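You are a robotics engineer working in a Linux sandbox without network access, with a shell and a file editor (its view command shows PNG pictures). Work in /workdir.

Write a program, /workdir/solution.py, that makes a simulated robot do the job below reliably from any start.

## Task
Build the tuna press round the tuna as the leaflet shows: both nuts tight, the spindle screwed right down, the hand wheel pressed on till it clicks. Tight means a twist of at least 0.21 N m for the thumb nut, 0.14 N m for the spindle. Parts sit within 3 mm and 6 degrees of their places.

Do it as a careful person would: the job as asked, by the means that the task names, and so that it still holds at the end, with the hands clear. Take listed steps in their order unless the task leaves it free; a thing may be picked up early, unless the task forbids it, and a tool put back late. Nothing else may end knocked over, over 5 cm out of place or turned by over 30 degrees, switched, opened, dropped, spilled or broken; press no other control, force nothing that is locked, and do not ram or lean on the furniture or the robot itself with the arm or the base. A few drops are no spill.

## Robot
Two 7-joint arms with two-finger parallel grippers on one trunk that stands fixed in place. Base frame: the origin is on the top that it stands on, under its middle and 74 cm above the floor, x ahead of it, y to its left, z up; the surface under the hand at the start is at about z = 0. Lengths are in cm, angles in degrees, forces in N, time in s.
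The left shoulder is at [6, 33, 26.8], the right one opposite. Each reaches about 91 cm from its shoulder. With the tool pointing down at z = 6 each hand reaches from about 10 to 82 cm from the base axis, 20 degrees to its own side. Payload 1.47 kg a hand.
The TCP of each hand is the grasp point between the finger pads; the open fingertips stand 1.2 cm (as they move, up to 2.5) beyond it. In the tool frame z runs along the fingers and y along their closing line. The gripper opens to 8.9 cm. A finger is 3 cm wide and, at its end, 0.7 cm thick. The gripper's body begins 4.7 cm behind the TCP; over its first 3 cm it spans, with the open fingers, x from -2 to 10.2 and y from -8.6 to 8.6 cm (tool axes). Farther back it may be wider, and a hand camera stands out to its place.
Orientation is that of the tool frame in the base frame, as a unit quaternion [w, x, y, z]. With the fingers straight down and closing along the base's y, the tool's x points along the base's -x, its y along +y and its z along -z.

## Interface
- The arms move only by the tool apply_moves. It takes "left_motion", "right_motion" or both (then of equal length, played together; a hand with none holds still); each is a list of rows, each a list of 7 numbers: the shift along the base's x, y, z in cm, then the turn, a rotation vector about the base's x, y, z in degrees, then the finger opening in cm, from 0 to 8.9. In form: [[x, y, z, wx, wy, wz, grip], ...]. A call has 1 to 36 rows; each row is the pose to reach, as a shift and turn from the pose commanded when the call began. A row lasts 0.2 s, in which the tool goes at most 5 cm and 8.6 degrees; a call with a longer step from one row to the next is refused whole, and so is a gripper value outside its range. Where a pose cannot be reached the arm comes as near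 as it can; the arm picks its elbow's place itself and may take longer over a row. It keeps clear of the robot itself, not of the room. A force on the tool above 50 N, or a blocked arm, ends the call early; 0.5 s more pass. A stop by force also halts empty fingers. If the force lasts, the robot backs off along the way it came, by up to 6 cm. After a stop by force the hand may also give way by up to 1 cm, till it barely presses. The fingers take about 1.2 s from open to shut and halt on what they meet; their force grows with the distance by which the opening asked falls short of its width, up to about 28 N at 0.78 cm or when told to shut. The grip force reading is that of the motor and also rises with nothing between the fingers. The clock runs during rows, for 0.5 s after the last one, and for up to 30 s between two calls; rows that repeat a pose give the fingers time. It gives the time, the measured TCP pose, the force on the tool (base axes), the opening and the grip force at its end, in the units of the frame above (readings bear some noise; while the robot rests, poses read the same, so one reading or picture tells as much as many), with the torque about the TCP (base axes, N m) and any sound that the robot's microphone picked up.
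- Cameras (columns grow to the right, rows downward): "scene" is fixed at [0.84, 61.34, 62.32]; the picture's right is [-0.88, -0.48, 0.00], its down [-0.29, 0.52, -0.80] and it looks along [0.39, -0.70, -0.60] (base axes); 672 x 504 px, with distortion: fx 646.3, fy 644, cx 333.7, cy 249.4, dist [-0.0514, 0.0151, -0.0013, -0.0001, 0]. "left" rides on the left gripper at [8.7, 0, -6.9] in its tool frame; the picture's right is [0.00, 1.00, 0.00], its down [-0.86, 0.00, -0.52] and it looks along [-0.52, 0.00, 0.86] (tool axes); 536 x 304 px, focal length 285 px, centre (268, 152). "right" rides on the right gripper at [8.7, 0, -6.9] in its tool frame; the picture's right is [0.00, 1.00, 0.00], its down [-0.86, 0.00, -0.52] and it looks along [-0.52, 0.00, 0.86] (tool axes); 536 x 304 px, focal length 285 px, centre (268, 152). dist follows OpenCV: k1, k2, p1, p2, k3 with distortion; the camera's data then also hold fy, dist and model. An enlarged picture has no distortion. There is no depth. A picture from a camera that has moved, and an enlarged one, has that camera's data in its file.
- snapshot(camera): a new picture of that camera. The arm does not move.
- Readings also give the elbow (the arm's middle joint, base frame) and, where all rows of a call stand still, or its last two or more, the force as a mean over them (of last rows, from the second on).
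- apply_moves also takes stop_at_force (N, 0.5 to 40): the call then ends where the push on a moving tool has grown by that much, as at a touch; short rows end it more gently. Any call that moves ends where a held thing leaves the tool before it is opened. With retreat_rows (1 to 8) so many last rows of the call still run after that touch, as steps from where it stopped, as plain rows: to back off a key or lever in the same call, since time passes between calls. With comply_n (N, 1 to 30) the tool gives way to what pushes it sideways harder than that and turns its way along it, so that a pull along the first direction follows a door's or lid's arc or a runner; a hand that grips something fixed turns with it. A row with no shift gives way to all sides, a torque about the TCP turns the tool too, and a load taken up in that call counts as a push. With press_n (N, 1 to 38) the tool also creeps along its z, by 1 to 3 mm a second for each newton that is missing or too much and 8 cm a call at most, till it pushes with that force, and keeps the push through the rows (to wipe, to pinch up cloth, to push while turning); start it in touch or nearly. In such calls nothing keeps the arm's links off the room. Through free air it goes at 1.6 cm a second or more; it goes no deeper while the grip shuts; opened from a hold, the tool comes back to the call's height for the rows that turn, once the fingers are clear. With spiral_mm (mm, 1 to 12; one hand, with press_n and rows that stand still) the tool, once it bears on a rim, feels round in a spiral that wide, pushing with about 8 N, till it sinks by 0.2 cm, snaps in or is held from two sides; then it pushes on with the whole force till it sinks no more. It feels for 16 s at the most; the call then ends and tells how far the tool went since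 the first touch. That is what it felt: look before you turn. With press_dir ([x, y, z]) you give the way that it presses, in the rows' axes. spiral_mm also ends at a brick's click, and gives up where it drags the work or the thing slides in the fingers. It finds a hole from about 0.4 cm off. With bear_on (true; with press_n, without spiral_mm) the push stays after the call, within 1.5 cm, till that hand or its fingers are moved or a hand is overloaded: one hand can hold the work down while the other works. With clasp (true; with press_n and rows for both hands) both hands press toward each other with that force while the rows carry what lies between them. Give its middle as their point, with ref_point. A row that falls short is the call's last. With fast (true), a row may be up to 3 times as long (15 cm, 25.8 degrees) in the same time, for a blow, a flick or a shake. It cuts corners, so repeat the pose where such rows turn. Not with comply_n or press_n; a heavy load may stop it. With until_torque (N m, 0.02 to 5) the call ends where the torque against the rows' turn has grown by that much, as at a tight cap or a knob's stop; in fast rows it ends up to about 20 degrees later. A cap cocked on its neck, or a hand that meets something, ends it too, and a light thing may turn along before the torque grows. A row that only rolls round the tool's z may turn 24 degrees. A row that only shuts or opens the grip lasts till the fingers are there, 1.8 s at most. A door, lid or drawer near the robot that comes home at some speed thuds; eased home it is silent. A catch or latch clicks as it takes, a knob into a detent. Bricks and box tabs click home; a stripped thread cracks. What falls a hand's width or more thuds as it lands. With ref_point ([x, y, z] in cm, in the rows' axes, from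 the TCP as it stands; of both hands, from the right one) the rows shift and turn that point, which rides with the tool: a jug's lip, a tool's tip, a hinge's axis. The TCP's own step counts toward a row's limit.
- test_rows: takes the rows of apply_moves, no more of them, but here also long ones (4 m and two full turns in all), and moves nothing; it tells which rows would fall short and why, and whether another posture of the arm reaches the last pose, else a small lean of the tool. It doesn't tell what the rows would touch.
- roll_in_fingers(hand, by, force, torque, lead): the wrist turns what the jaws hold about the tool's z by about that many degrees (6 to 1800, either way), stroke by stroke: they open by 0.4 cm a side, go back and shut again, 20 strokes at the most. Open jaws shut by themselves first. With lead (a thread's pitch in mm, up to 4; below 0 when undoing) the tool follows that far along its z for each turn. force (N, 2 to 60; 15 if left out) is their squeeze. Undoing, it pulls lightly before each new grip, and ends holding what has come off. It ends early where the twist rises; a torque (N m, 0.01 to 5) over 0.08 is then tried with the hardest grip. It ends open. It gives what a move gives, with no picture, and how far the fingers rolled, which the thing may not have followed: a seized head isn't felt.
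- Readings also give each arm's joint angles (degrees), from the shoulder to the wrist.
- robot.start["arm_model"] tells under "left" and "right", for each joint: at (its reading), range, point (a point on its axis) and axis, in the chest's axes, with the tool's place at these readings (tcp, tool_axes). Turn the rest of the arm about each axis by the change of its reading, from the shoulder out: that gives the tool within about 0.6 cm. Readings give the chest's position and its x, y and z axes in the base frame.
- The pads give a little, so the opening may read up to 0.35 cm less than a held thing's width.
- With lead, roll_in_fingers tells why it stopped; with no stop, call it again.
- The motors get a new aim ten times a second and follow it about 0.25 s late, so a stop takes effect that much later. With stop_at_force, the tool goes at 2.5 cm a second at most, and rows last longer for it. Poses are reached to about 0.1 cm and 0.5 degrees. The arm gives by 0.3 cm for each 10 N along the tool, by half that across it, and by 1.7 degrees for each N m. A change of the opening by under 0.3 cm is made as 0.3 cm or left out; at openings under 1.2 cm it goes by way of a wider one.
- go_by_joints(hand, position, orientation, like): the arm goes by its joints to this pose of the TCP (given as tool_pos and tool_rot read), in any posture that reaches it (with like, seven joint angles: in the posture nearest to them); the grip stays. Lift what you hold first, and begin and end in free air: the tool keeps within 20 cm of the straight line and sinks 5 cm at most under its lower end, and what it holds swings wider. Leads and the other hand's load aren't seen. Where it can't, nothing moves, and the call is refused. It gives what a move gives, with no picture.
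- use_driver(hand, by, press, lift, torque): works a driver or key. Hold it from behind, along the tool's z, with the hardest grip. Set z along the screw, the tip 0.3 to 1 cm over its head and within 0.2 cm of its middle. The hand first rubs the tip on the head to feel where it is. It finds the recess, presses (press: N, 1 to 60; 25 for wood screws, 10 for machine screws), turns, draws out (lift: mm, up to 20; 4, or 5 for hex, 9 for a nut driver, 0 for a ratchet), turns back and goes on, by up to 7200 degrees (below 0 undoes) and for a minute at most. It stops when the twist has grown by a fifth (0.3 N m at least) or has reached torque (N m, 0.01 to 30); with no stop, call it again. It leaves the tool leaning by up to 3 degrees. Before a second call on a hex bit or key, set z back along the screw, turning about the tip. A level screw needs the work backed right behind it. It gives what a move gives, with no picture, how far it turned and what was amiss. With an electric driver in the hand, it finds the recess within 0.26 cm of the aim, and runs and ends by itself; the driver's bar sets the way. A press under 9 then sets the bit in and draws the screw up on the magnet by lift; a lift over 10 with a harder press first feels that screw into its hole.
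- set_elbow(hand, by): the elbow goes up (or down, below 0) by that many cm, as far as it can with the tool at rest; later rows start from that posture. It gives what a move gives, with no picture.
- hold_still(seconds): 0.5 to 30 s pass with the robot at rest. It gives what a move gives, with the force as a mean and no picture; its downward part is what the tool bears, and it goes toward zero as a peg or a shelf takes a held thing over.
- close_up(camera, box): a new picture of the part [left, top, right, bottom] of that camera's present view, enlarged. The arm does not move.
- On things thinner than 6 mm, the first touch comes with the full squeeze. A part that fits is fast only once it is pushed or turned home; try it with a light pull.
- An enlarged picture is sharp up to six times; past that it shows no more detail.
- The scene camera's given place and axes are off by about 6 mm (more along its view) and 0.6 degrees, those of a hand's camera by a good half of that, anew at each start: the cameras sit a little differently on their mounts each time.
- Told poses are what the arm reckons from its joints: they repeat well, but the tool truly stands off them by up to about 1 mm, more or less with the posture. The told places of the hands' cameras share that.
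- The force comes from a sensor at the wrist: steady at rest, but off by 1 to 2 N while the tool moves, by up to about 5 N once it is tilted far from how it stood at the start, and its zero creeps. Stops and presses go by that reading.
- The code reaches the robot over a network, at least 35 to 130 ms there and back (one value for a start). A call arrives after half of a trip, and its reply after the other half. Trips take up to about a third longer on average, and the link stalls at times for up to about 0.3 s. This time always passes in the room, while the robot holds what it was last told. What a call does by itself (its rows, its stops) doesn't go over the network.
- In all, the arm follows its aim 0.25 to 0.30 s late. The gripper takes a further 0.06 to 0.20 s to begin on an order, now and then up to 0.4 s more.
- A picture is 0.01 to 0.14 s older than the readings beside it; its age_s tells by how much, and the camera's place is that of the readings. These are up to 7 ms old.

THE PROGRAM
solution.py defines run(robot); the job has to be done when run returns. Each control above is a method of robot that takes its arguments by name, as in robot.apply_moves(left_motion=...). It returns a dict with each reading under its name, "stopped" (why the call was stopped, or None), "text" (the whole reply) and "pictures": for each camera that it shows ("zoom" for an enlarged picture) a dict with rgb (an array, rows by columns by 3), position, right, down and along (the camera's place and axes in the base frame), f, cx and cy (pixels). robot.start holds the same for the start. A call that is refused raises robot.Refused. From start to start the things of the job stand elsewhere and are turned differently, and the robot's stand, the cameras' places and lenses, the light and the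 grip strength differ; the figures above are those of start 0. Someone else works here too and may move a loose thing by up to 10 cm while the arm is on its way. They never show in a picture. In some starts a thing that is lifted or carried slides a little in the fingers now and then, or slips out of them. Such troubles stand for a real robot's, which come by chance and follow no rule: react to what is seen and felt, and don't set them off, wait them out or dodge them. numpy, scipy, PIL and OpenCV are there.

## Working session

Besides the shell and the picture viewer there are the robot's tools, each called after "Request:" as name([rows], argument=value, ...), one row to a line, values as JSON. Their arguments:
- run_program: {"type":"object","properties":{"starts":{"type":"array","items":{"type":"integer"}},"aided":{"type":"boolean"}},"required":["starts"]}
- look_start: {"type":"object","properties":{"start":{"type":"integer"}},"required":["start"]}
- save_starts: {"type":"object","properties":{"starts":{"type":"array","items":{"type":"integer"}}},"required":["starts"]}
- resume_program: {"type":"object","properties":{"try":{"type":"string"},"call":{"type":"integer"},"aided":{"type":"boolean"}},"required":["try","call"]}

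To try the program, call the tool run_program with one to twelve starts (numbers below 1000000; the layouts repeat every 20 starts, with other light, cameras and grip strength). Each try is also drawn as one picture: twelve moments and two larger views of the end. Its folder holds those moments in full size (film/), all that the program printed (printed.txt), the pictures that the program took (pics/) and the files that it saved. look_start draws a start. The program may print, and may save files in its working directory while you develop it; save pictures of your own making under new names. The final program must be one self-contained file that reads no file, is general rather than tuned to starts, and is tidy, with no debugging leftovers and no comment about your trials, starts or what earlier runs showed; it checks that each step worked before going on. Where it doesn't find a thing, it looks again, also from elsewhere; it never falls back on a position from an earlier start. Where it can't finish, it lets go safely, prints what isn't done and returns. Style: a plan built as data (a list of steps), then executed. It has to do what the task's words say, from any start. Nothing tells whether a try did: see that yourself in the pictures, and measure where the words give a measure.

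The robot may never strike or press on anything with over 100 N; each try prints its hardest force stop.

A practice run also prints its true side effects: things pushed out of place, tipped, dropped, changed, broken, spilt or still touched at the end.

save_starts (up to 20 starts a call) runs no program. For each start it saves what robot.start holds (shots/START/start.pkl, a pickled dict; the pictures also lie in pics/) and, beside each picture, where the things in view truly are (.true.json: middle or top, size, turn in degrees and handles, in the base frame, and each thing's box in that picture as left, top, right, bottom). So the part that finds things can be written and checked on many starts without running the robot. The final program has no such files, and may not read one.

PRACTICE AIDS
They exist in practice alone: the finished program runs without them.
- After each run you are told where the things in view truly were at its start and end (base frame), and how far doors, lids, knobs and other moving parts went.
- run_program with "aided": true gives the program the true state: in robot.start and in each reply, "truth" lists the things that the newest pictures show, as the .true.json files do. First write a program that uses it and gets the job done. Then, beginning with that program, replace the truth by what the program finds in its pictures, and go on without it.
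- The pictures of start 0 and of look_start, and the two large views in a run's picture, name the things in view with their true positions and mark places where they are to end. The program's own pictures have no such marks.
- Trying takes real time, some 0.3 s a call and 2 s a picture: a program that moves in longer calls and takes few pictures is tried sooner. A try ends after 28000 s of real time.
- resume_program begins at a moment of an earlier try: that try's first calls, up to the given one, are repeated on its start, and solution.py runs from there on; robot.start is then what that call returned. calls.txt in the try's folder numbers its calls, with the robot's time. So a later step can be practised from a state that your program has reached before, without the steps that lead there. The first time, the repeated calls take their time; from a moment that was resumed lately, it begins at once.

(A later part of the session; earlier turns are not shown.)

```bash
cd /workdir && ls -la . src dev && wc -l src/*.py
```

```text
.:
total 108
drwxr-xr-x  9 agent agent  4096 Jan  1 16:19 .
drwxr-xr-x 22 root  root   4096 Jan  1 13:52 ..
drwxr-xr-x  2 agent agent  4096 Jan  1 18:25 __pycache__
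drwxr-xr-x  2 agent agent  4096 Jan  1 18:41 dev
drwxr-xr-x  2 agent agent  4096 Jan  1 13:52 pics
drwxr-xr-x 37 agent agent  4096 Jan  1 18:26 runs
drwxr-xr-x 22 agent agent  4096 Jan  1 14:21 shots
-rw-r--r--  1 agent agent 64454 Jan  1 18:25 solution.py
drwxr-xr-x  2 agent agent  4096 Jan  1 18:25 src
drwxr-xr-x  3 agent agent  4096 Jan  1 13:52 start0

dev:
total 62384
drwxr-xr-x 2 agent agent     4096 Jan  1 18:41 .
drwxr-xr-x 9 agent agent     4096 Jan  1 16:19 ..
-rw-r--r-- 1 agent agent     5647 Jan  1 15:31 base.py
-rw-r--r-- 1 agent agent       90 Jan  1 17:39 bear.pkl
-rwxr-xr-x 1 agent agent      124 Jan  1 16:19 build.sh
-rw-r--r-- 1 agent agent      852 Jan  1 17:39 cache.py
-rw-r--r-- 1 agent agent      901 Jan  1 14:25 e1.py
-rw-r--r-- 1 agent agent     1748 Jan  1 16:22 e10.py
-rw-r--r-- 1 agent agent      327 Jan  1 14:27 e2.py
-rw-r--r-- 1 agent agent     2052 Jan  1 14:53 e3.py
-rw-r--r-- 1 agent agent     1176 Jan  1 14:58 e4.py
-rw-r--r-- 1 agent agent      746 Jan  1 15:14 e5.py
-rw-r--r-- 1 agent agent      653 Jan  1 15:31 e6.py
-rw-r--r-- 1 agent agent      891 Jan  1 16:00 e7.py
-rw-r--r-- 1 agent agent      908 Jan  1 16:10 e8.py
-rw-r--r-- 1 agent agent     1794 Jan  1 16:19 e9.py
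-rw-r--r-- 1 agent agent      948 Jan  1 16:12 lg.py
-rw-r--r-- 1 agent agent     1460 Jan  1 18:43 lib.py
-rw-r--r-- 1 agent agent     1172 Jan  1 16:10 logger.py
-rw-r--r-- 1 agent agent      360 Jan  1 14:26 mont.py
-rw-r--r-- 1 agent agent     3493 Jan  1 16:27 mounts.pkl
-rw-r--r-- 1 agent agent     1513 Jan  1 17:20 prof.py
-rw-r--r-- 1 agent agent 63697187 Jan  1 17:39 survey.pkl
-rw-r--r-- 1 agent agent     1574 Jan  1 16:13 t1.py
-rw-r--r-- 1 agent agent      706 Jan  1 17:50 t10.py
-rw-r--r-- 1 agent agent      332 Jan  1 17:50 t11.py
-rw-r--r-- 1 agent agent     1672 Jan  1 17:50 t12.py
-rw-r--r-- 1 agent agent     1087 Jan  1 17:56 t13.py
-rw-r--r-- 1 agent agent      658 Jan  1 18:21 t14.py
-rw-r--r-- 1 agent agent      711 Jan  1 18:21 t15.py
-rw-r--r-- 1 agent agent     2484 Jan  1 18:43 t16.py
-rw-r--r-- 1 agent agent      718 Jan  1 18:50 t17.py
-rw-r--r-- 1 agent agent      745 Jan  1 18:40 t18.py
-rw-r--r-- 1 agent agent      517 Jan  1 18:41 t19.py
-rw-r--r-- 1 agent agent     1333 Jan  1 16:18 t2.py
-rw-r--r-- 1 agent agent      563 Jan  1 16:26 t3.py
-rw-r--r-- 1 agent agent     2524 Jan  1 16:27 t4.py
-rw-r--r-- 1 agent agent      781 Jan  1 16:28 t5.py
-rw-r--r-- 1 agent agent     1273 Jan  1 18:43 t6.py
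-rw-r--r-- 1 agent agent     2303 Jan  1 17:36 t6p.py
-rw-r--r-- 1 agent agent     1527 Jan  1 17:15 t7.py
-rw-r--r-- 1 agent agent      825 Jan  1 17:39 t8.py
-rw-r--r-- 1 agent agent      982 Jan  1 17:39 t9.py
-rw-r--r-- 1 agent agent     2826 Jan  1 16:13 v0.py

src:
total 80
drwxr-xr-x 2 agent agent  4096 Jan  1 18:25 .
drwxr-xr-x 9 agent agent  4096 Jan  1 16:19 ..
-rw-r--r-- 1 agent agent  7390 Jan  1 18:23 a_geom.py
-rw-r--r-- 1 agent agent  3886 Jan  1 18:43 b_parts.py
-rw-r--r-- 1 agent agent 12139 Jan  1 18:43 c_vision.py
-rw-r--r-- 1 agent agent  9292 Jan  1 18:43 d_arm.py
-rw-r--r-- 1 agent agent  6969 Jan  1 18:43 e_bench.py
-rw-r--r-- 1 agent agent  8009 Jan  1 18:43 f_grips.py
-rw-r--r-- 1 agent agent 18566 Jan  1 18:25 g_job.py
  202 src/a_geom.py
   70 src/b_parts.py
  228 src/c_vision.py
  183 src/d_arm.py
  128 src/e_bench.py
  155 src/f_grips.py
  380 src/g_job.py
 1346 total
```

```bash
cd /workdir && cat src/a_geom.py src/b_parts.py
```

```text
"""Builds the tuna press round the tuna, in the order of the leaflet.

Lengths are in cm, angles in degrees, forces in N. Parts are found in the pictures of the hand
cameras by matching the outlines of simple solid models; the same models keep the hands clear.
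"""
from dataclasses import dataclass, field, replace
from functools import cached_property, lru_cache
from itertools import product

import cv2
import numpy as np
from scipy.optimize import least_squares
from scipy.spatial.transform import Rotation

UP = np.array([0.0, 0.0, 1.0])


class Trouble(Exception):
    """A step did not work out as it should."""


# ---------------------------------------------------------------------------- geometry

def unit(v):
    v = np.asarray(v, float)
    return v / np.maximum(np.linalg.norm(v, axis=-1, keepdims=True), 1e-9)


def heading(yaw):
    return np.array([np.cos(np.radians(yaw)), np.sin(np.radians(yaw)), 0.0])


def bearing(v):
    return np.degrees(np.arctan2(v[1], v[0]))


def wrap(angle):
    return (angle + 180.0) % 360.0 - 180.0


def turn(rotvec):
    return Rotation.from_rotvec(np.asarray(rotvec, float), degrees=True).as_matrix()


def rotvec(matrix):
    return Rotation.from_matrix(matrix).as_rotvec(degrees=True)


def angle_between(a, b):
    return np.degrees(np.arccos(np.clip(unit(a) @ unit(b), -1.0, 1.0)))


def swing(a, b):
    """The smallest rotation that takes direction a to direction b."""
    return turn(unit(np.cross(a, b)) * angle_between(a, b))


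def pointing_down(yaw, tilt=0.0):
    """Tool axes with the camera's side toward yaw; a positive tilt lifts that side."""
    x = heading(yaw)
    return np.column_stack([x, np.cross(-UP, x), -UP]) @ turn([0.0, tilt, 0.0])


@dataclass(frozen=True)
class Pose:
    pos: np.ndarray
    rot: np.ndarray = field(default_factory=lambda: np.eye(3))

    def to_world(self, points):
        return np.asarray(points, float) @ self.rot.T + self.pos

    def to_local(self, points):
        return (np.asarray(points, float) - self.pos) @ self.rot

    def __matmul__(self, other):
        return Pose(self.to_world(other.pos), self.rot @ other.rot)

    def inverse(self):
        return Pose(-self.pos @ self.rot, self.rot.T)

    def shifted(self, by):
        return Pose(self.pos + by, self.rot)

    @property
    def axis(self):
        return self.rot[:, 2]

    @property
    def yaw(self):
        return bearing(self.rot[:, 0])

    @property
    def lean(self):
        return angle_between(self.axis, UP)


def at(x, y, z, yaw=0.0):
    return Pose(np.array([x, y, z], float), turn(yaw * UP))


@dataclass(frozen=True)
class Tube:
    """A cylinder along z. It may have a bore, chamfers at its top and a wavy outside."""
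    outer: float
    z0: float
    z1: float
    inner: float = 0.0
    bevel: float = 0.0
    flare: float = 0.0
    x: float = 0.0
    y: float = 0.0
    lobes: int = 0
    wave: float = 0.0
    weight: float = 1.0

    def distance(self, p):
        r, z = np.hypot(p[..., 0] - self.x, p[..., 1] - self.y), p[..., 2]
        across = r - self.outer + 2 * self.wave + np.maximum(z - self.z1 + self.bevel, 0) * (self.bevel > 0) * (z < self.z1)
        if self.inner:
            across = np.maximum(across, self.inner - r + np.clip(z - self.z1 + self.flare, 0, self.flare))
        along = np.maximum(self.z0 - z, z - self.z1)
        outside = np.hypot(np.maximum(across, 0), np.maximum(along, 0))
        return outside + np.minimum(np.maximum(across, along), 0)

    def rim(self, radius, z, wave=0.0):
        a = np.linspace(0, 2 * np.pi, int(np.clip(20 * radius, 16, 72)), endpoint=False)
        out = np.column_stack([np.cos(a), np.sin(a), 0 * a])
        r = radius - wave + wave * np.cos(self.lobes * a)
        slope = -wave * self.lobes * np.sin(self.lobes * a)
        tangent = unit(r[:, None] * np.column_stack([-out[:, 1], out[:, 0], 0 * a]) + slope[:, None] * out)
        return r[:, None] * out + [self.x, self.y, z], tangent

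    def edges(self, eye):
        """Points, tangents and weight of each edge that may show from eye."""
        rims = {(self.outer, self.z0, self.wave), (self.outer, self.z1 - self.bevel, self.wave),
                (self.outer - self.bevel, self.z1, self.wave)}
        if self.inner:
            rims |= {(self.inner, self.z0, 0), (self.inner, self.z1 - self.flare, 0), (self.inner + self.flare, self.z1, 0)}
        middle = (self.z0 + self.z1) / 2
        for radius, z, wave in sorted(rims):
            near = (z > self.z0) == (eye[2] > middle)
            yield *self.rim(radius, z, wave), self.weight * (1.0 if near else 0.3)
        toward = eye[:2] - [self.x, self.y]
        if np.hypot(*toward) > 1.5 * self.outer and not self.lobes:
            z = spread(self.z0, self.z1, max(0.25, (self.z1 - self.z0) / 20))
            for side in (-1, 1):
                a = bearing(toward) + side * np.degrees(np.arccos(self.outer / np.hypot(*toward)))
                foot = self.outer * heading(a) + [self.x, self.y, 0]
                yield foot + z[:, None] * UP, np.tile(UP, (len(z), 1)), self.weight * 0.5

    def skin(self, step):
        """Points on the surface, about step apart."""
        rings = [(r, z) for z in (self.z0, self.z1) for r in spread(self.inner, self.outer - self.wave, step)]
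        rings += [(self.outer - self.wave, z) for z in spread(self.z0, self.z1, step)]
        angles = [np.linspace(0, 2 * np.pi, int(6 + 6 * r / step), endpoint=False) for r, _ in rings]
        return np.vstack([np.column_stack([self.x + r * np.cos(a), self.y + r * np.sin(a), z + 0 * a])
                          for (r, z), a in zip(rings, angles)])


@dataclass(frozen=True)
class Box:
    low: tuple
    high: tuple
    weight: float = 1.0

    def distance(self, p):
        x, y, z = (np.maximum(self.low[k] - p[..., k], p[..., k] - self.high[k]) for k in range(3))
        outside = np.sqrt(np.maximum(x, 0) ** 2 + np.maximum(y, 0) ** 2 + np.maximum(z, 0) ** 2)
        return outside + np.minimum(np.maximum(np.maximum(x, y), z), 0)

    def edges(self, eye):
        (x0, y0, z0), (x1, y1, z1) = self.low, self.high
        for z in (z0, z1):
            near = (2 * z - z0 - z1) * (2 * eye[2] - z0 - z1) > 0
            corners = np.array([[x0, y0, z], [x1, y0, z], [x1, y1, z], [x0, y1, z]])
            for a, b in zip(corners, np.roll(corners, 1, axis=0)):
                s = spread(0, 1, 0.6 / np.linalg.norm(b - a))[:, None]
                yield a + s * (b - a), unit(b - a) + 0 * s, self.weight * (1.0 if near else 0.3)

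    def skin(self, step):
        faces = []
        for k in range(3):
            ticks = [spread(a, b, step) for a, b in zip(self.low, self.high)]
            ticks[k] = [self.low[k], self.high[k]]
            faces.append(np.stack(np.meshgrid(*ticks), -1).reshape(-1, 3))
        return np.vstack(faces)


def spread(a, b, step):
    """The middles of equal pieces of a..b that are about step long."""
    n = max(1, round((b - a) / step))
    return a + (b - a) * (np.arange(n) + 0.5) / n


def distance(solids, points):
    return np.min([solid.distance(points) for solid in solids], axis=0)


def in_sight(solids, points, eye, reach):
    """Which of the points the solids do not hide from eye, within reach of them."""
    rays = points[:, None] + np.arange(0.1, reach, 0.2)[:, None] * unit(eye - points)[:, None]
    return distance(solids, rays).min(1) > -0.015


# ---------------------------------------------------------------------------- the parts

@dataclass(frozen=True)
class Part:
    """A kind of part. Its frame has its origin under its foot and z along its axis."""
    name: str
    solids: tuple
    paint: str
    width: float = 0.0      # between the fingers
    tips: float = 0.0       # height of the fingertips when it is taken from above
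    waist: float = 0.0      # height at which it is taken from the side
    squeeze: float = 1.2    # by how much the opening asked falls short of the width
    clear: float = 0.3      # the least score that counts as seeing it
    repeat: float = 0.0     # the turn after which it looks the same again; 0 if it is round

    @cached_property
    def height(self):
        return max(s.z1 if isinstance(s, Tube) else s.high[2] for s in self.solids)

    @cached_property
    def radius(self):
        return max(s.outer if isinstance(s, Tube) else s.high[1] for s in self.solids)

    @cached_property
    def middle(self):
        return self.height / 2 * UP

    @cached_property
    def skin(self):
        return np.vstack([s.skin(np.clip(self.radius / 3, 0.3, 1.2)) for s in self.solids])

    @cached_property
    def span(self):
        return np.linalg.norm(np.ptp(self.skin, axis=0))


DISH = Part("drip dish", (Tube(5.15, 0.3, 1.78, inner=4.9), Tube(4.9, 0, 0.4, weight=0.2), Tube(0.78, 0.4, 2.0, bevel=0.1)),
            "metal", width=1.6, tips=0.7)
BLOCK = Part("drain block", (Tube(2.63, 0, 2.1, bevel=0.15),), "blue", width=5.3, tips=0.7, waist=1.05)
TUNA = Part("tuna", (Tube(2.45, 0, 3.0),), "flesh", width=5.0, tips=0.6, waist=1.5, squeeze=0.7, clear=0.2)
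SLEEVE = Part("sleeve", (Tube(3.05, 0, 6.35, inner=2.75),), "metal", width=6.1, tips=3.4, waist=3.8)
PLUNGER = Part("plunger", (Tube(2.63, 0, 0.75), Tube(0.9, 0.75, 3.4)), "white", width=1.8, tips=1.8, waist=2.3)
SPACER = Part("spacer", (Tube(1.0, 0, 9.3, inner=0.47, flare=0.18),), "black", width=2.0, tips=6.5, waist=6.5)
BUSHES = tuple(Tube(0.85, 1.2, 1.22, inner=0.45, x=x, weight=2) for x in (-8, 8))
BRIDGE = Part("bridge", (Box((-9.5, -1.6, 0), (9.5, 1.6, 1.2)), Tube(1.3, 1.2, 1.8, inner=0.63, flare=0.17), *BUSHES),
              "metal", width=3.2, tips=-0.2, repeat=180)
NUT = Part("thumb nut", (Tube(1.46, 0.5, 1.5, inner=0.45), Tube(0.9, 0, 0.5, inner=0.45)), "brass", width=3.0, tips=0.5, waist=1.0)
SPINDLE = Part("spindle", (Tube(0.6, 0, 2.1), Tube(1.47, 2.1, 3.65), Tube(0.5, 3.65, 4.8, bevel=0.12)),
               "metal", width=3.0, tips=2.4, waist=2.9)
WHEEL = Part("hand wheel", (Tube(2.85, 0, 1.3, lobes=8, wave=0.21), Tube(1.8, 1.3, 1.7, bevel=0.3, weight=0.4)),
             "red", width=5.3, tips=0.3, waist=0.9, repeat=45)

# The fixed things, in the frame of the press: its origin is on the table under the middle of the
# ring, x points away from the robot and the rods stand on y.
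BOARD_TOP, PLINTH_TOP, ROD_TOP, ROD_OFFSET = 1.2, 4.2, 15.8, 8.0
TABLE = Box((-100, -100, -5), (100, 100, 0))
BOARD = Box((-10, -40, 0), (20, 40, BOARD_TOP))
PLINTH = Box((-6.49, -10.47, BOARD_TOP), (6.49, 10.47, PLINTH_TOP - 0.14), weight=0.5)
RING = Part("brass ring", (Tube(5.88, 0, 0.55, inner=5.32, flare=0.2),), "brass")
RODS = tuple(Tube(0.39, PLINTH_TOP, ROD_TOP, bevel=0.09, y=y, weight=0.5) for y in (-ROD_OFFSET, ROD_OFFSET))
PRESS = Part("press", (replace(RING.solids[0], z0=PLINTH_TOP, z1=PLINTH_TOP + RING.height), PLINTH, *RODS), "metal")
CUP = Tube(1.2, BOARD_TOP, 2.8, inner=0.7, x=9, y=-17)
HOLDER = Part("spindle holder", (CUP,), "any")
BRIDGE_REST_TOP = 2.4
BRIDGE_RESTS = tuple(Box((14, y - 0.6, BOARD_TOP), (19, y + 0.6, BRIDGE_REST_TOP)) for y in (-30, -21))
WALLS = (Box((-100, -70, 0), (100, -60, 150)), Box((42, -100, 0), (50, 100, 150)))
LEAFLET = Part("leaflet", (Box((0, -21, -0.4), (29.7, 21, 0)),), "any")
LEAFLET_STAND = Pose(np.array([22.4, 0.0, 0.3]), turn([0, -63, 0]))
```

```bash
cd /workdir && cat src/c_vision.py
```

```text
# ---------------------------------------------------------------------------- seeing

def ramp(value, low, high):
    return np.clip((value - low) / (high - low), 0.0, 1.0)


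def sample(image, uv):
    flat = uv.reshape(-1, 2).astype(np.float32)
    padded = np.resize(flat, (len(flat) // 1000 + 1, 1000, 2))
    values = cv2.remap(image, padded, None, cv2.INTER_LINEAR, borderMode=cv2.BORDER_CONSTANT)
    return values.reshape(-1, *image.shape[2:])[:len(flat)].reshape(uv.shape[:-1] + image.shape[2:])


def grid(middle, reach, step):
    """Points on the table in a square round the middle."""
    ticks = np.arange(-reach, reach + step / 2, step)
    return np.stack(np.meshgrid(middle[0] + ticks, middle[1] + ticks, [0.0]), -1).reshape(-1, 3)


# How well a pixel fits each paint, from 0 to 1, given the logarithms of its red, green and blue.
PAINTS = {
    "blue": lambda r, g, b: ramp(b - r, 0.3, 0.5),
    "red": lambda r, g, b: ramp(r - g - 1.5 * np.maximum(g - b, 0), 0.25, 0.45),
    "brass": lambda r, g, b: ramp(g - b, 0.45, 0.75),
    "flesh": lambda r, g, b: ramp(r - b, 0.2, 0.35) * ramp(g - b, 0.6, 0.45) * ramp(r - g, 0.6, 0.45) * ramp(r, 4.2, 4.8),
    "white": lambda r, g, b: ramp(abs(r - b), 0.32, 0.16) * ramp(g, 4.5, 4.9),
    "black": lambda r, g, b: ramp(abs(r - b), 0.4, 0.2) * ramp(g, 4.8, 4.4),
    "metal": lambda r, g, b: 0.5 + 0.5 * ramp(abs(r - b), 0.32, 0.16),
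    "light": lambda r, g, b: (g + b) / 2,
    "any": lambda r, g, b: np.ones_like(r),
}


class View:
    """A picture with its camera. mount corrects the told camera pose, tint the colour cast."""

    def __init__(self, picture, mount, tint):
        self.image = np.asarray(picture["rgb"], np.float32) / np.float32(tint)
        self.size = np.array(self.image.shape[1::-1])
        self.f = picture["f"]
        self.centre = np.array([picture["cx"], picture["cy"]]) - 0.5
        self.told = Pose(np.array(picture["position"], float),
                         np.array([picture["right"], picture["down"], picture["along"]], float).T)
        self.smooth = cv2.GaussianBlur(self.image, (0, 0), 0.8)
        self.screens = []       # solids, with their pose, that may stand in front of what is sought
        self.by_colour = True
        self.blank([])
        self.correct(mount)

    def correct(self, mount):
        self.camera = self.told @ Pose(mount[:3], turn(mount[3:]))

    def blank(self, known):
        """Leaves the known solids, each set with its pose, out of the search for other things."""
        self.unknown = np.ones(self.image.shape[:2], np.float32)
        for solids, where in known:
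            for solid in solids:
                corners = np.int32(self.project(where.to_world(solid.skin(0.6))))
                cv2.fillConvexPoly(self.unknown, cv2.convexHull(corners), 0)
        self.unknown = cv2.erode(self.unknown, np.ones((5, 5)))
        self.fields = {}

    def project(self, points):
        q = self.camera.to_local(points)
        return self.centre + self.f * q[..., :2] / np.maximum(q[..., 2:], 1.0)

    def shows(self, uv, border=3):
        inside = (uv > border) & (uv < self.size - 1 - border)
        return inside[..., 0] & inside[..., 1]

    def scale(self, point):
        """Pixels to the centimetre at that point."""
        return self.f / max(self.camera.to_local(point)[2], 1.0)

    def normals(self, points, tangents):
        along = unit(self.project(points + 0.01 * tangents) - self.project(points))
        return np.stack([along[..., 1], -along[..., 0]], -1)

    def grain(self, blur):
        """The direction of the edges, as a doubled angle, with a length of up to one."""
        blur = round(2 * max(blur, 1.0)) / 2
        if blur not in self.fields:
            image = np.log(cv2.GaussianBlur(self.image, (0, 0), 0.7 * blur) + 25)
            gx, gy = (cv2.Sobel(image, -1, *d) * blur / 8 for d in ((1, 0), (0, 1)))
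            tensor = np.dstack([(gx * gx - gy * gy).mean(2), (2 * gx * gy).mean(2), (gx * gx + gy * gy).mean(2)])
            tensor = cv2.GaussianBlur(tensor, (0, 0), 0.5 * blur)
            strength = np.sqrt(tensor[..., 2:])
            self.fields[blur] = tensor[..., :2] / (strength + 1e-4) / (strength + 0.035) * self.unknown[..., None]
        return self.fields[blur]

    def paint(self, name):
        if name not in self.fields:
            self.fields[name] = np.float32(PAINTS[name](*np.log(self.smooth + 6).transpose(2, 0, 1)) * self.unknown)
        return self.fields[name]

    def sees(self, part, pose, points):
        """Which of the part's points neither the part itself nor one of the screens hides."""
        seen = in_sight(part.solids, points, pose.to_local(self.camera.pos), min(part.span, 14))
        points = pose.to_world(points)
        for solids, where in self.screens:
            seen &= in_sight(solids, where.to_local(points), where.to_local(self.camera.pos), 14)
        return seen

    def outline(self, part, pose):
        """The part's edges that show: points, tangents and weights, in the part's frame."""
        eye = pose.to_local(self.camera.pos)
        edges = [edge for solid in part.solids for edge in solid.edges(eye)]
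        points, tangents = (np.vstack([edge[k] for edge in edges]) for k in (0, 1))
        weights = np.concatenate([np.full(len(edge[0]), edge[2]) for edge in edges])
        seen = self.sees(part, pose, points)
        return points[seen], tangents[seen], weights[seen]

    def read_off(self, image, points, shifts):
        """The image's values at the points under each of the shifts, and which are in the frame."""
        q = np.float32(self.camera.to_local(points)).T[:, None] + np.float32(shifts @ self.camera.rot).T[:, :, None]
        zoom = np.float32(self.f) / np.maximum(q[2], 1)
        u, v = (q[k] * zoom + np.float32(self.centre[k]) for k in (0, 1))
        width, height = self.size.tolist()
        return cv2.remap(image, u, v, cv2.INTER_LINEAR), (u > 1) & (v > 1) & (u < width - 2) & (v < height - 2)

    def likeness(self, part, pose, shifts, blur):
        """For each shift of the pose: how like the part the picture is, and the share that it shows."""
        if part is SPINDLE and pose.lean > 70:
            return self.glint(part, pose, shifts)
        points, tangents, weights = self.outline(part, pose)
        if not len(points):
            return np.zeros((2, len(shifts)))
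        points = pose.to_world(points)
        nx, ny = self.normals(points, tangents @ pose.rot.T).T
        doubled = np.float32(np.column_stack([nx * nx - ny * ny, 2 * nx * ny]) * weights[:, None])
        grain, shown = self.read_off(self.grain(blur * self.scale(points.mean(0))), points, shifts)
        share = shown @ np.float32(weights)
        score = np.maximum(grain.reshape(len(shifts), -1) @ doubled.ravel(), 0) / (share + 1e-6)
        skin = part.skin[distance(part.solids, part.skin + 0.1 * pose.rot[2]) > 0.03]
        skin = skin[::len(skin) // 60 + 1]
        skin = skin[self.sees(part, pose, skin)]
        if len(skin) and self.by_colour:
            fitting, shown = self.read_off(self.paint(part.paint), pose.to_world(skin), shifts)
            score *= (fitting.sum(1) + 0.7) / (shown.sum(1) + 1)
        return np.array([score, share / weights.sum()])

    def glint(self, part, pose, shifts):
        """The likeness of a polished part on its side: it shines where it faces the camera."""
        facing = unit(pose.to_local(self.camera.pos) * [1, 1, 0])
        z, w = np.stack(np.meshgrid(spread(-0.7, part.height + 0.7, 0.25), spread(-1.6, 1.6, 0.25))).reshape(2, -1)
        radius = np.max([s.outer * (s.z0 <= z) * (z < s.z1) for s in part.solids], axis=0)
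        bulge = np.sqrt(np.maximum(radius ** 2 - w ** 2, 0))
        points = z[:, None] * UP + w[:, None] * np.cross(UP, facing) + bulge[:, None] * facing
        shine = (bulge / (radius + 1e-6)) ** 6
        light, shown = self.read_off(self.paint("light"), pose.to_world(points), shifts)
        light = np.clip(light - np.median(light, axis=1, keepdims=True), 0, 0.7)
        score = light @ np.float32(unit(shine - shine.mean())) / np.sqrt(len(z) * (light.var(1) + 0.004))
        return np.array([np.maximum(score, 0) ** 2, shown.all(1)])

    def promise(self, part, places):
        """A quick guess whether the part could lie at each of the places: edges and paint are near."""
        size = int(part.radius * self.scale(self.camera.pos * [1, 1, 0]) / 2) * 4 + 1
        edgy = cv2.dilate(np.linalg.norm(self.grain(1.5), axis=2), np.ones((size + 4, size + 4)))
        painted = cv2.dilate(cv2.blur(self.paint(part.paint), (size // 2, size // 2)), np.ones((size, size)))
        uv = self.project(places)
        return (sample(edgy, uv) > 0.4) & (sample(painted, uv) > 0.4)

    def scan(self, part, rot, places, step):
        """The likeness for the part, turned by rot, with its middle at each of many places."""
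        result = np.zeros((2, len(places)))
        near = np.flatnonzero(self.shows(self.project(places), -10))
        tiles = np.floor(places[near, :2] / (60 * step)) @ [1, 1000]
        for tile in np.unique(tiles):
            chosen = near[tiles == tile]
            middle = places[chosen].mean(0)
            result[:, chosen] = self.likeness(part, Pose(middle - rot @ part.middle, rot), places[chosen] - middle, 0.6 * step)
        return result

    def trace(self, points, tangents, reach):
        """Looks across each edge point for the picture's own edge: its place, normal and strength."""
        uv, n = self.project(points), self.normals(points, tangents)
        s = np.arange(-reach - 1.0, reach + 1.01, 0.5)
        across = uv[:, None] + s[:, None] * n[:, None]
        along = (n @ [[0, 1], [-1, 0]])[:, None]
        profile = np.mean([sample(self.smooth, across + k * along) for k in (-1.5, 0, 1.5)], axis=0)
        slope = np.linalg.norm(profile[:, 2:] - profile[:, :-2], axis=2)
        before, here, after = slope[:, :-2], slope[:, 1:-1], slope[:, 2:]
        peaks = here * (here >= before) * (here > after)
        i, k = np.arange(len(uv)), np.argmax(peaks * np.exp(-(s[2:-2] / reach) ** 2), axis=1)
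        a, b, c = before[i, k], here[i, k], after[i, k]
        offset = s[2:-2][k] + 0.25 * (a - c) / np.minimum(a - 2 * b + c, -1e-3) * (peaks[i, k] > 0)
        return uv + offset[:, None] * n, n, ramp(peaks[i, k], 2.0, 12.0) * self.shows(uv, reach + 3)


def pooled(results):
    """One score from the likeness and the share shown in each of several views."""
    scores, shares = np.moveaxis(np.array(results), 1, 0)
    return np.sum(scores * shares, axis=0) / np.maximum(shares.sum(0), 0.8)


def best_match(views, part, poses, shifts, blur):
    """The best score among the poses with each of the shifts, and the pose that has it."""
    scores = np.array([pooled([view.likeness(part, pose, shifts, blur) for view in views]) for pose in poses])
    i, k = np.unravel_index(np.argmax(scores), scores.shape)
    return scores[i, k], poses[i].shifted(shifts[k])


def score_at(views, part, pose):
    return best_match(views, part, [pose], np.zeros((1, 3)), 0.08)[0]


def fit(views, part, pose_of, count, reaches=(0.25, 0.15, 0.1), prior=0.05):
    """Finds the count parameters of pose_of that lay the part's edges on those in the views."""
    x = np.zeros(count)
    for reach in reaches:
        pose, found = pose_of(x), []
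        for view in views:
            points, tangents, weights = view.outline(part, pose)
            scale = view.scale(pose.to_world(part.middle))
            uv, n, strength = view.trace(pose.to_world(points), tangents @ pose.rot.T, max(2.0, reach * scale))
            found.append((view, points, uv, n / scale / (0.4 * reach), weights * strength))

        def misfit(x):
            pose, terms = pose_of(x), [prior * x]
            for view, points, uv, n, weights in found:
                errors = np.sum((view.project(pose.to_world(points)) - uv) * n, axis=1)
                terms.append(np.sign(errors) * np.sqrt(weights * np.log1p(errors ** 2)))
            return np.concatenate(terms)

        x = least_squares(misfit, x, max_nfev=20, xtol=1e-4).x
    return x
```

```bash
cd /workdir && cat src/d_arm.py
```

```text
# ---------------------------------------------------------------------------- the arms

WIDE_OPEN = 8.9
CAMERA = Pose(np.array([8.7, 0.0, -6.9]), turn([0, -31.1, 0]) @ turn([0, 0, 90]))
FRAME, FOCAL = np.array([536, 304]), 285.0
BODY = (Box((-2.6, -5.2, -8), (2.6, 5.2, -4.7)), Box((-3.8, -5.2, -16), (3.8, 5.2, -8)),
        Box((-6.1, -2, -12.2), (-3.8, 2, -8.2)), Box((3.8, -1, -13), (8, 1, -8.5)),
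        Box((7, -1.8, -10), (10.6, 1.8, -6.2)), Tube(5.5, -28, -16))


def fingertips(opening):
    """How far the fingertips stand beyond the TCP; they swing on links 5.5 cm long."""
    return np.sqrt(5.5 ** 2 - (opening / 2 - 0.9) ** 2) - 3.0


def fingers(opening):
    """The fingers with their links, as boxes in the tool frame."""
    tip, inner = fingertips(opening), opening / 2
    sections = ((1.55, 0.85, 0, 4.2), (1.25, 1.6, 0.9, 4.2), (1.5, 2.2, 3.8, 5), (1.5, 3.6, 4.9, 6), (1.5, 5.2, 5.8, 9))
    return tuple(Box((-x, min(side * inner, side * (inner + thick)), tip - end), (x, max(side * inner, side * (inner + thick)), tip - begin))
                 for x, thick, begin, end in sections for side in (-1, 1))


@lru_cache(maxsize=None)
def hand_skin(opening):
    return np.vstack([box.skin(0.4 if k < 4 else 0.9) for k, box in enumerate(fingers(opening))] + [s.skin(1.2) for s in BODY])


class Slipped(Trouble):
    """The held part has left the fingers."""


class Arm:
    """One arm with its hand and camera: what it last read, and the moves that it can make."""

    def __init__(self, robot, side):
        self.robot, self.side = robot, side
        start = robot.start
        chest = Pose(np.array(start["chest position"]), np.array(start["chest axes"]).T)
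        model = start["arm_model"][side]
        self.zero, self.limits = np.array(model["at"]), np.array(model["range"])
        self.pivots = chest.to_world(model["point"])
        self.axes = unit(model["axis"]) @ chest.rot.T
        self.tool = chest @ Pose(np.array(model["tcp"]), turn(rotvec(np.array(model["tool_axes"]).T)))
        self.read(start)
        self.aim, self.grip = self.pose, WIDE_OPEN
        self.mount, self.tint = np.zeros(6), np.ones(3)
        self.press = None       # the press's frame as this arm reckons it
        self.load = None        # the thing in the fingers
        self.held = None        # its pose in the tool frame
        self.parked = False
        self.yaws = (-135, 45) if side == "left" else (135, -45)    # these fit between the rods

    def read(self, reply):
        w, x, y, z = reply[f"{self.side}_tool_rot"]
        self.pose = Pose(np.array(reply[f"{self.side}_tool_pos"]), Rotation.from_quat([x, y, z, w]).as_matrix())
        self.joints = np.array(reply[f"{self.side}_joint angles"])
        self.force = np.array(reply[f"{self.side}_ft_force"])
        self.opening = reply[f"{self.side}_opening"]
        return reply

    def chain(self, joints):
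        """The tool's pose at these joint angles, and the pivots and axes of the joints."""
        frame, pivots, axes = Pose(np.zeros(3)), [], []
        for pivot, axis, rot in zip(self.pivots, self.axes, turn(self.axes * (joints - self.zero)[:, None])):
            pivots.append(frame.to_world(pivot))
            axes.append(frame.rot @ axis)
            frame = frame @ Pose(pivot - rot @ pivot, rot)
        return frame @ self.tool, np.array(pivots), np.array(axes)

    def posture(self, pose):
        """Joint angles for the pose with the elbow straight above the arm's line, or None."""
        sense = np.sign(self.axes[0][2])
        azimuth = bearing(pose.pos - 20 * pose.axis - self.pivots[0])
        upright = swing(pose.axis, -UP) @ pose.rot
        joints = np.array([azimuth * sense, -10, 0, 115, 0, 75, wrap((azimuth - bearing(upright[:, 0])) * sense)])
        free = [0, 1, 3, 4, 5, 6]
        for _ in range(40):
            tool, pivots, axes = self.chain(joints)
            error = np.r_[pose.pos - tool.pos, 20 * np.radians(rotvec(pose.rot @ tool.rot.T))]
            if np.linalg.norm(error) < 0.02:
                inside = np.all((joints > self.limits[:, 0] + 5) & (joints < self.limits[:, 1] - 5))
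                return joints if inside and min(joints[3], 2 * joints[5]) > 24 else None
            jacobian = np.hstack([np.cross(axes, tool.pos - pivots), 20 * axes])[free].T
            change = np.degrees(np.linalg.solve(jacobian.T @ jacobian + np.eye(6), jacobian.T @ error))
            joints[free] += change * min(1.0, 20 / np.abs(change).max())
        return None

    def forearm(self, joints):
        """Points on the middle line of the forearm."""
        pivots = self.chain(joints)[1]
        return np.linspace(pivots[3], pivots[5], 8)

    def shape(self):
        """Points on the hand and on what it holds, in the tool frame."""
        hand = hand_skin(round(self.opening, 1))
        return np.vstack([hand, self.held.to_world(self.load.part.skin)]) if self.load else hand

    def swing_to(self, pose, halvings=2):
        """Goes to the pose by the joints, which also brings the elbow in; a long way in stages."""
        joints = self.posture(pose)
        if joints is None:
            raise Trouble(f"the {self.side} hand does not reach {pose.pos.round(1)}")
        x, y, z, w = Rotation.from_matrix(pose.rot).as_quat().tolist()
        self.parked = False
        try:
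            reply = self.read(self.robot.go_by_joints(hand=self.side, position=pose.pos.tolist(),
                                                      orientation=[w, x, y, z], like=joints.tolist()))
        except self.robot.Refused as refusal:
            note('refused', refusal, self.joints.round(), joints.round())
            if not halvings:
                raise Trouble(f"the {self.side} arm cannot go there: {refusal}") from None
            self.swing_to(self.chain((self.joints + joints) / 2)[0], halvings - 1)
            return self.swing_to(pose, halvings - 1)
        self.aim = self.pose if reply["stopped"] else pose
        return self.must_pass(reply)

    def move(self, pose=None, grip=None, step=4.0, rest=0, **options):
        """Goes straight to the pose, step cm a row, and stays there for rest more rows."""
        pose = pose or self.aim
        self.grip = self.grip if grip is None else float(np.clip(grip, 0, WIDE_OPEN))
        self.parked = False
        while True:
            way = np.r_[pose.pos - self.aim.pos, rotvec(pose.rot @ self.aim.rot.T)]
            count = int(max(1, np.ceil(np.linalg.norm(way[:3]) / step), np.ceil(np.linalg.norm(way[3:]) / 8)))
            shares = np.arange(1, min(count, 36 - rest) + 1) / count
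            rows = [[*(way * share).tolist(), self.grip] for share in np.r_[shares, [shares[-1]] * rest]]
            reply = self.read(self.robot.apply_moves(**{f"{self.side}_motion": rows}, **options))
            stopped, share = reply["stopped"] or "", shares[-1]
            if "row's line" in stopped:
                share = (self.pose.pos - self.aim.pos) @ way[:3] / max(way[:3] @ way[:3], 1e-6)
            self.aim = Pose(self.aim.pos + share * way[:3], turn(share * way[3:]) @ self.aim.rot)
            if stopped and "row's line" not in stopped:
                self.aim = self.pose
            self.must_hold(reply)
            if stopped or share == 1:
                return reply

    def go(self, pose=None, **options):
        """A move that is to meet nothing."""
        self.must_pass(self.move(pose, **options))

    def feel_to(self, pose, step, force):
        """Goes slowly to the pose, or till it touches something. True if it got there."""
        free = self.force
        for _ in range(4):
            if not self.move(pose, step=step, stop_at_force=force)["stopped"]:
                return True
            onward = np.clip(pose.pos - self.aim.pos, -0.1, 0.1)
            self.move(self.aim.shifted(onward), rest=2)
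            if np.linalg.norm(self.force - free) > 1.5:
                break
        return np.linalg.norm(pose.pos - self.pose.pos) < 0.2

    def must_hold(self, reply):
        if self.load and "left the tool" in (reply["stopped"] or ""):
            raise Slipped(f"the {self.load.part.name} slipped out of the fingers")

    def must_pass(self, reply):
        self.must_hold(reply)
        if reply["stopped"]:
            raise Trouble(f"the {self.side} hand was stopped: {reply['stopped']}")

    def wait(self):
        self.must_hold(self.read(self.robot.hold_still(seconds=0.5)))

    def view(self, box):
        """A picture of that part of the camera's frame, once the arm has come to rest."""
        self.wait()
        picture = self.robot.close_up(camera=self.side, box=[int(v) for v in box])["pictures"]["zoom"]
        view = View(picture, self.mount, self.tint)
        view.screens = [(fingers(min(self.opening, WIDE_OPEN)), self.pose)]
        return view

    def view_of(self, points, margin):
        """A close-up that holds the points, with margin cm round them."""
        q = (self.pose @ CAMERA).to_local(points)
        uv = FRAME / 2 + FOCAL * q[:, :2] / q[:, 2:]
        size = FRAME * np.clip(np.max((np.ptp(uv, axis=0) + 2 * margin * FOCAL / q[:, 2].mean()) / FRAME), 0.2, 1)
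        corner = np.clip((uv.min(0) + uv.max(0) - size) / 2, 0, FRAME - size)
        return self.view([*corner, *(corner + size)])
```

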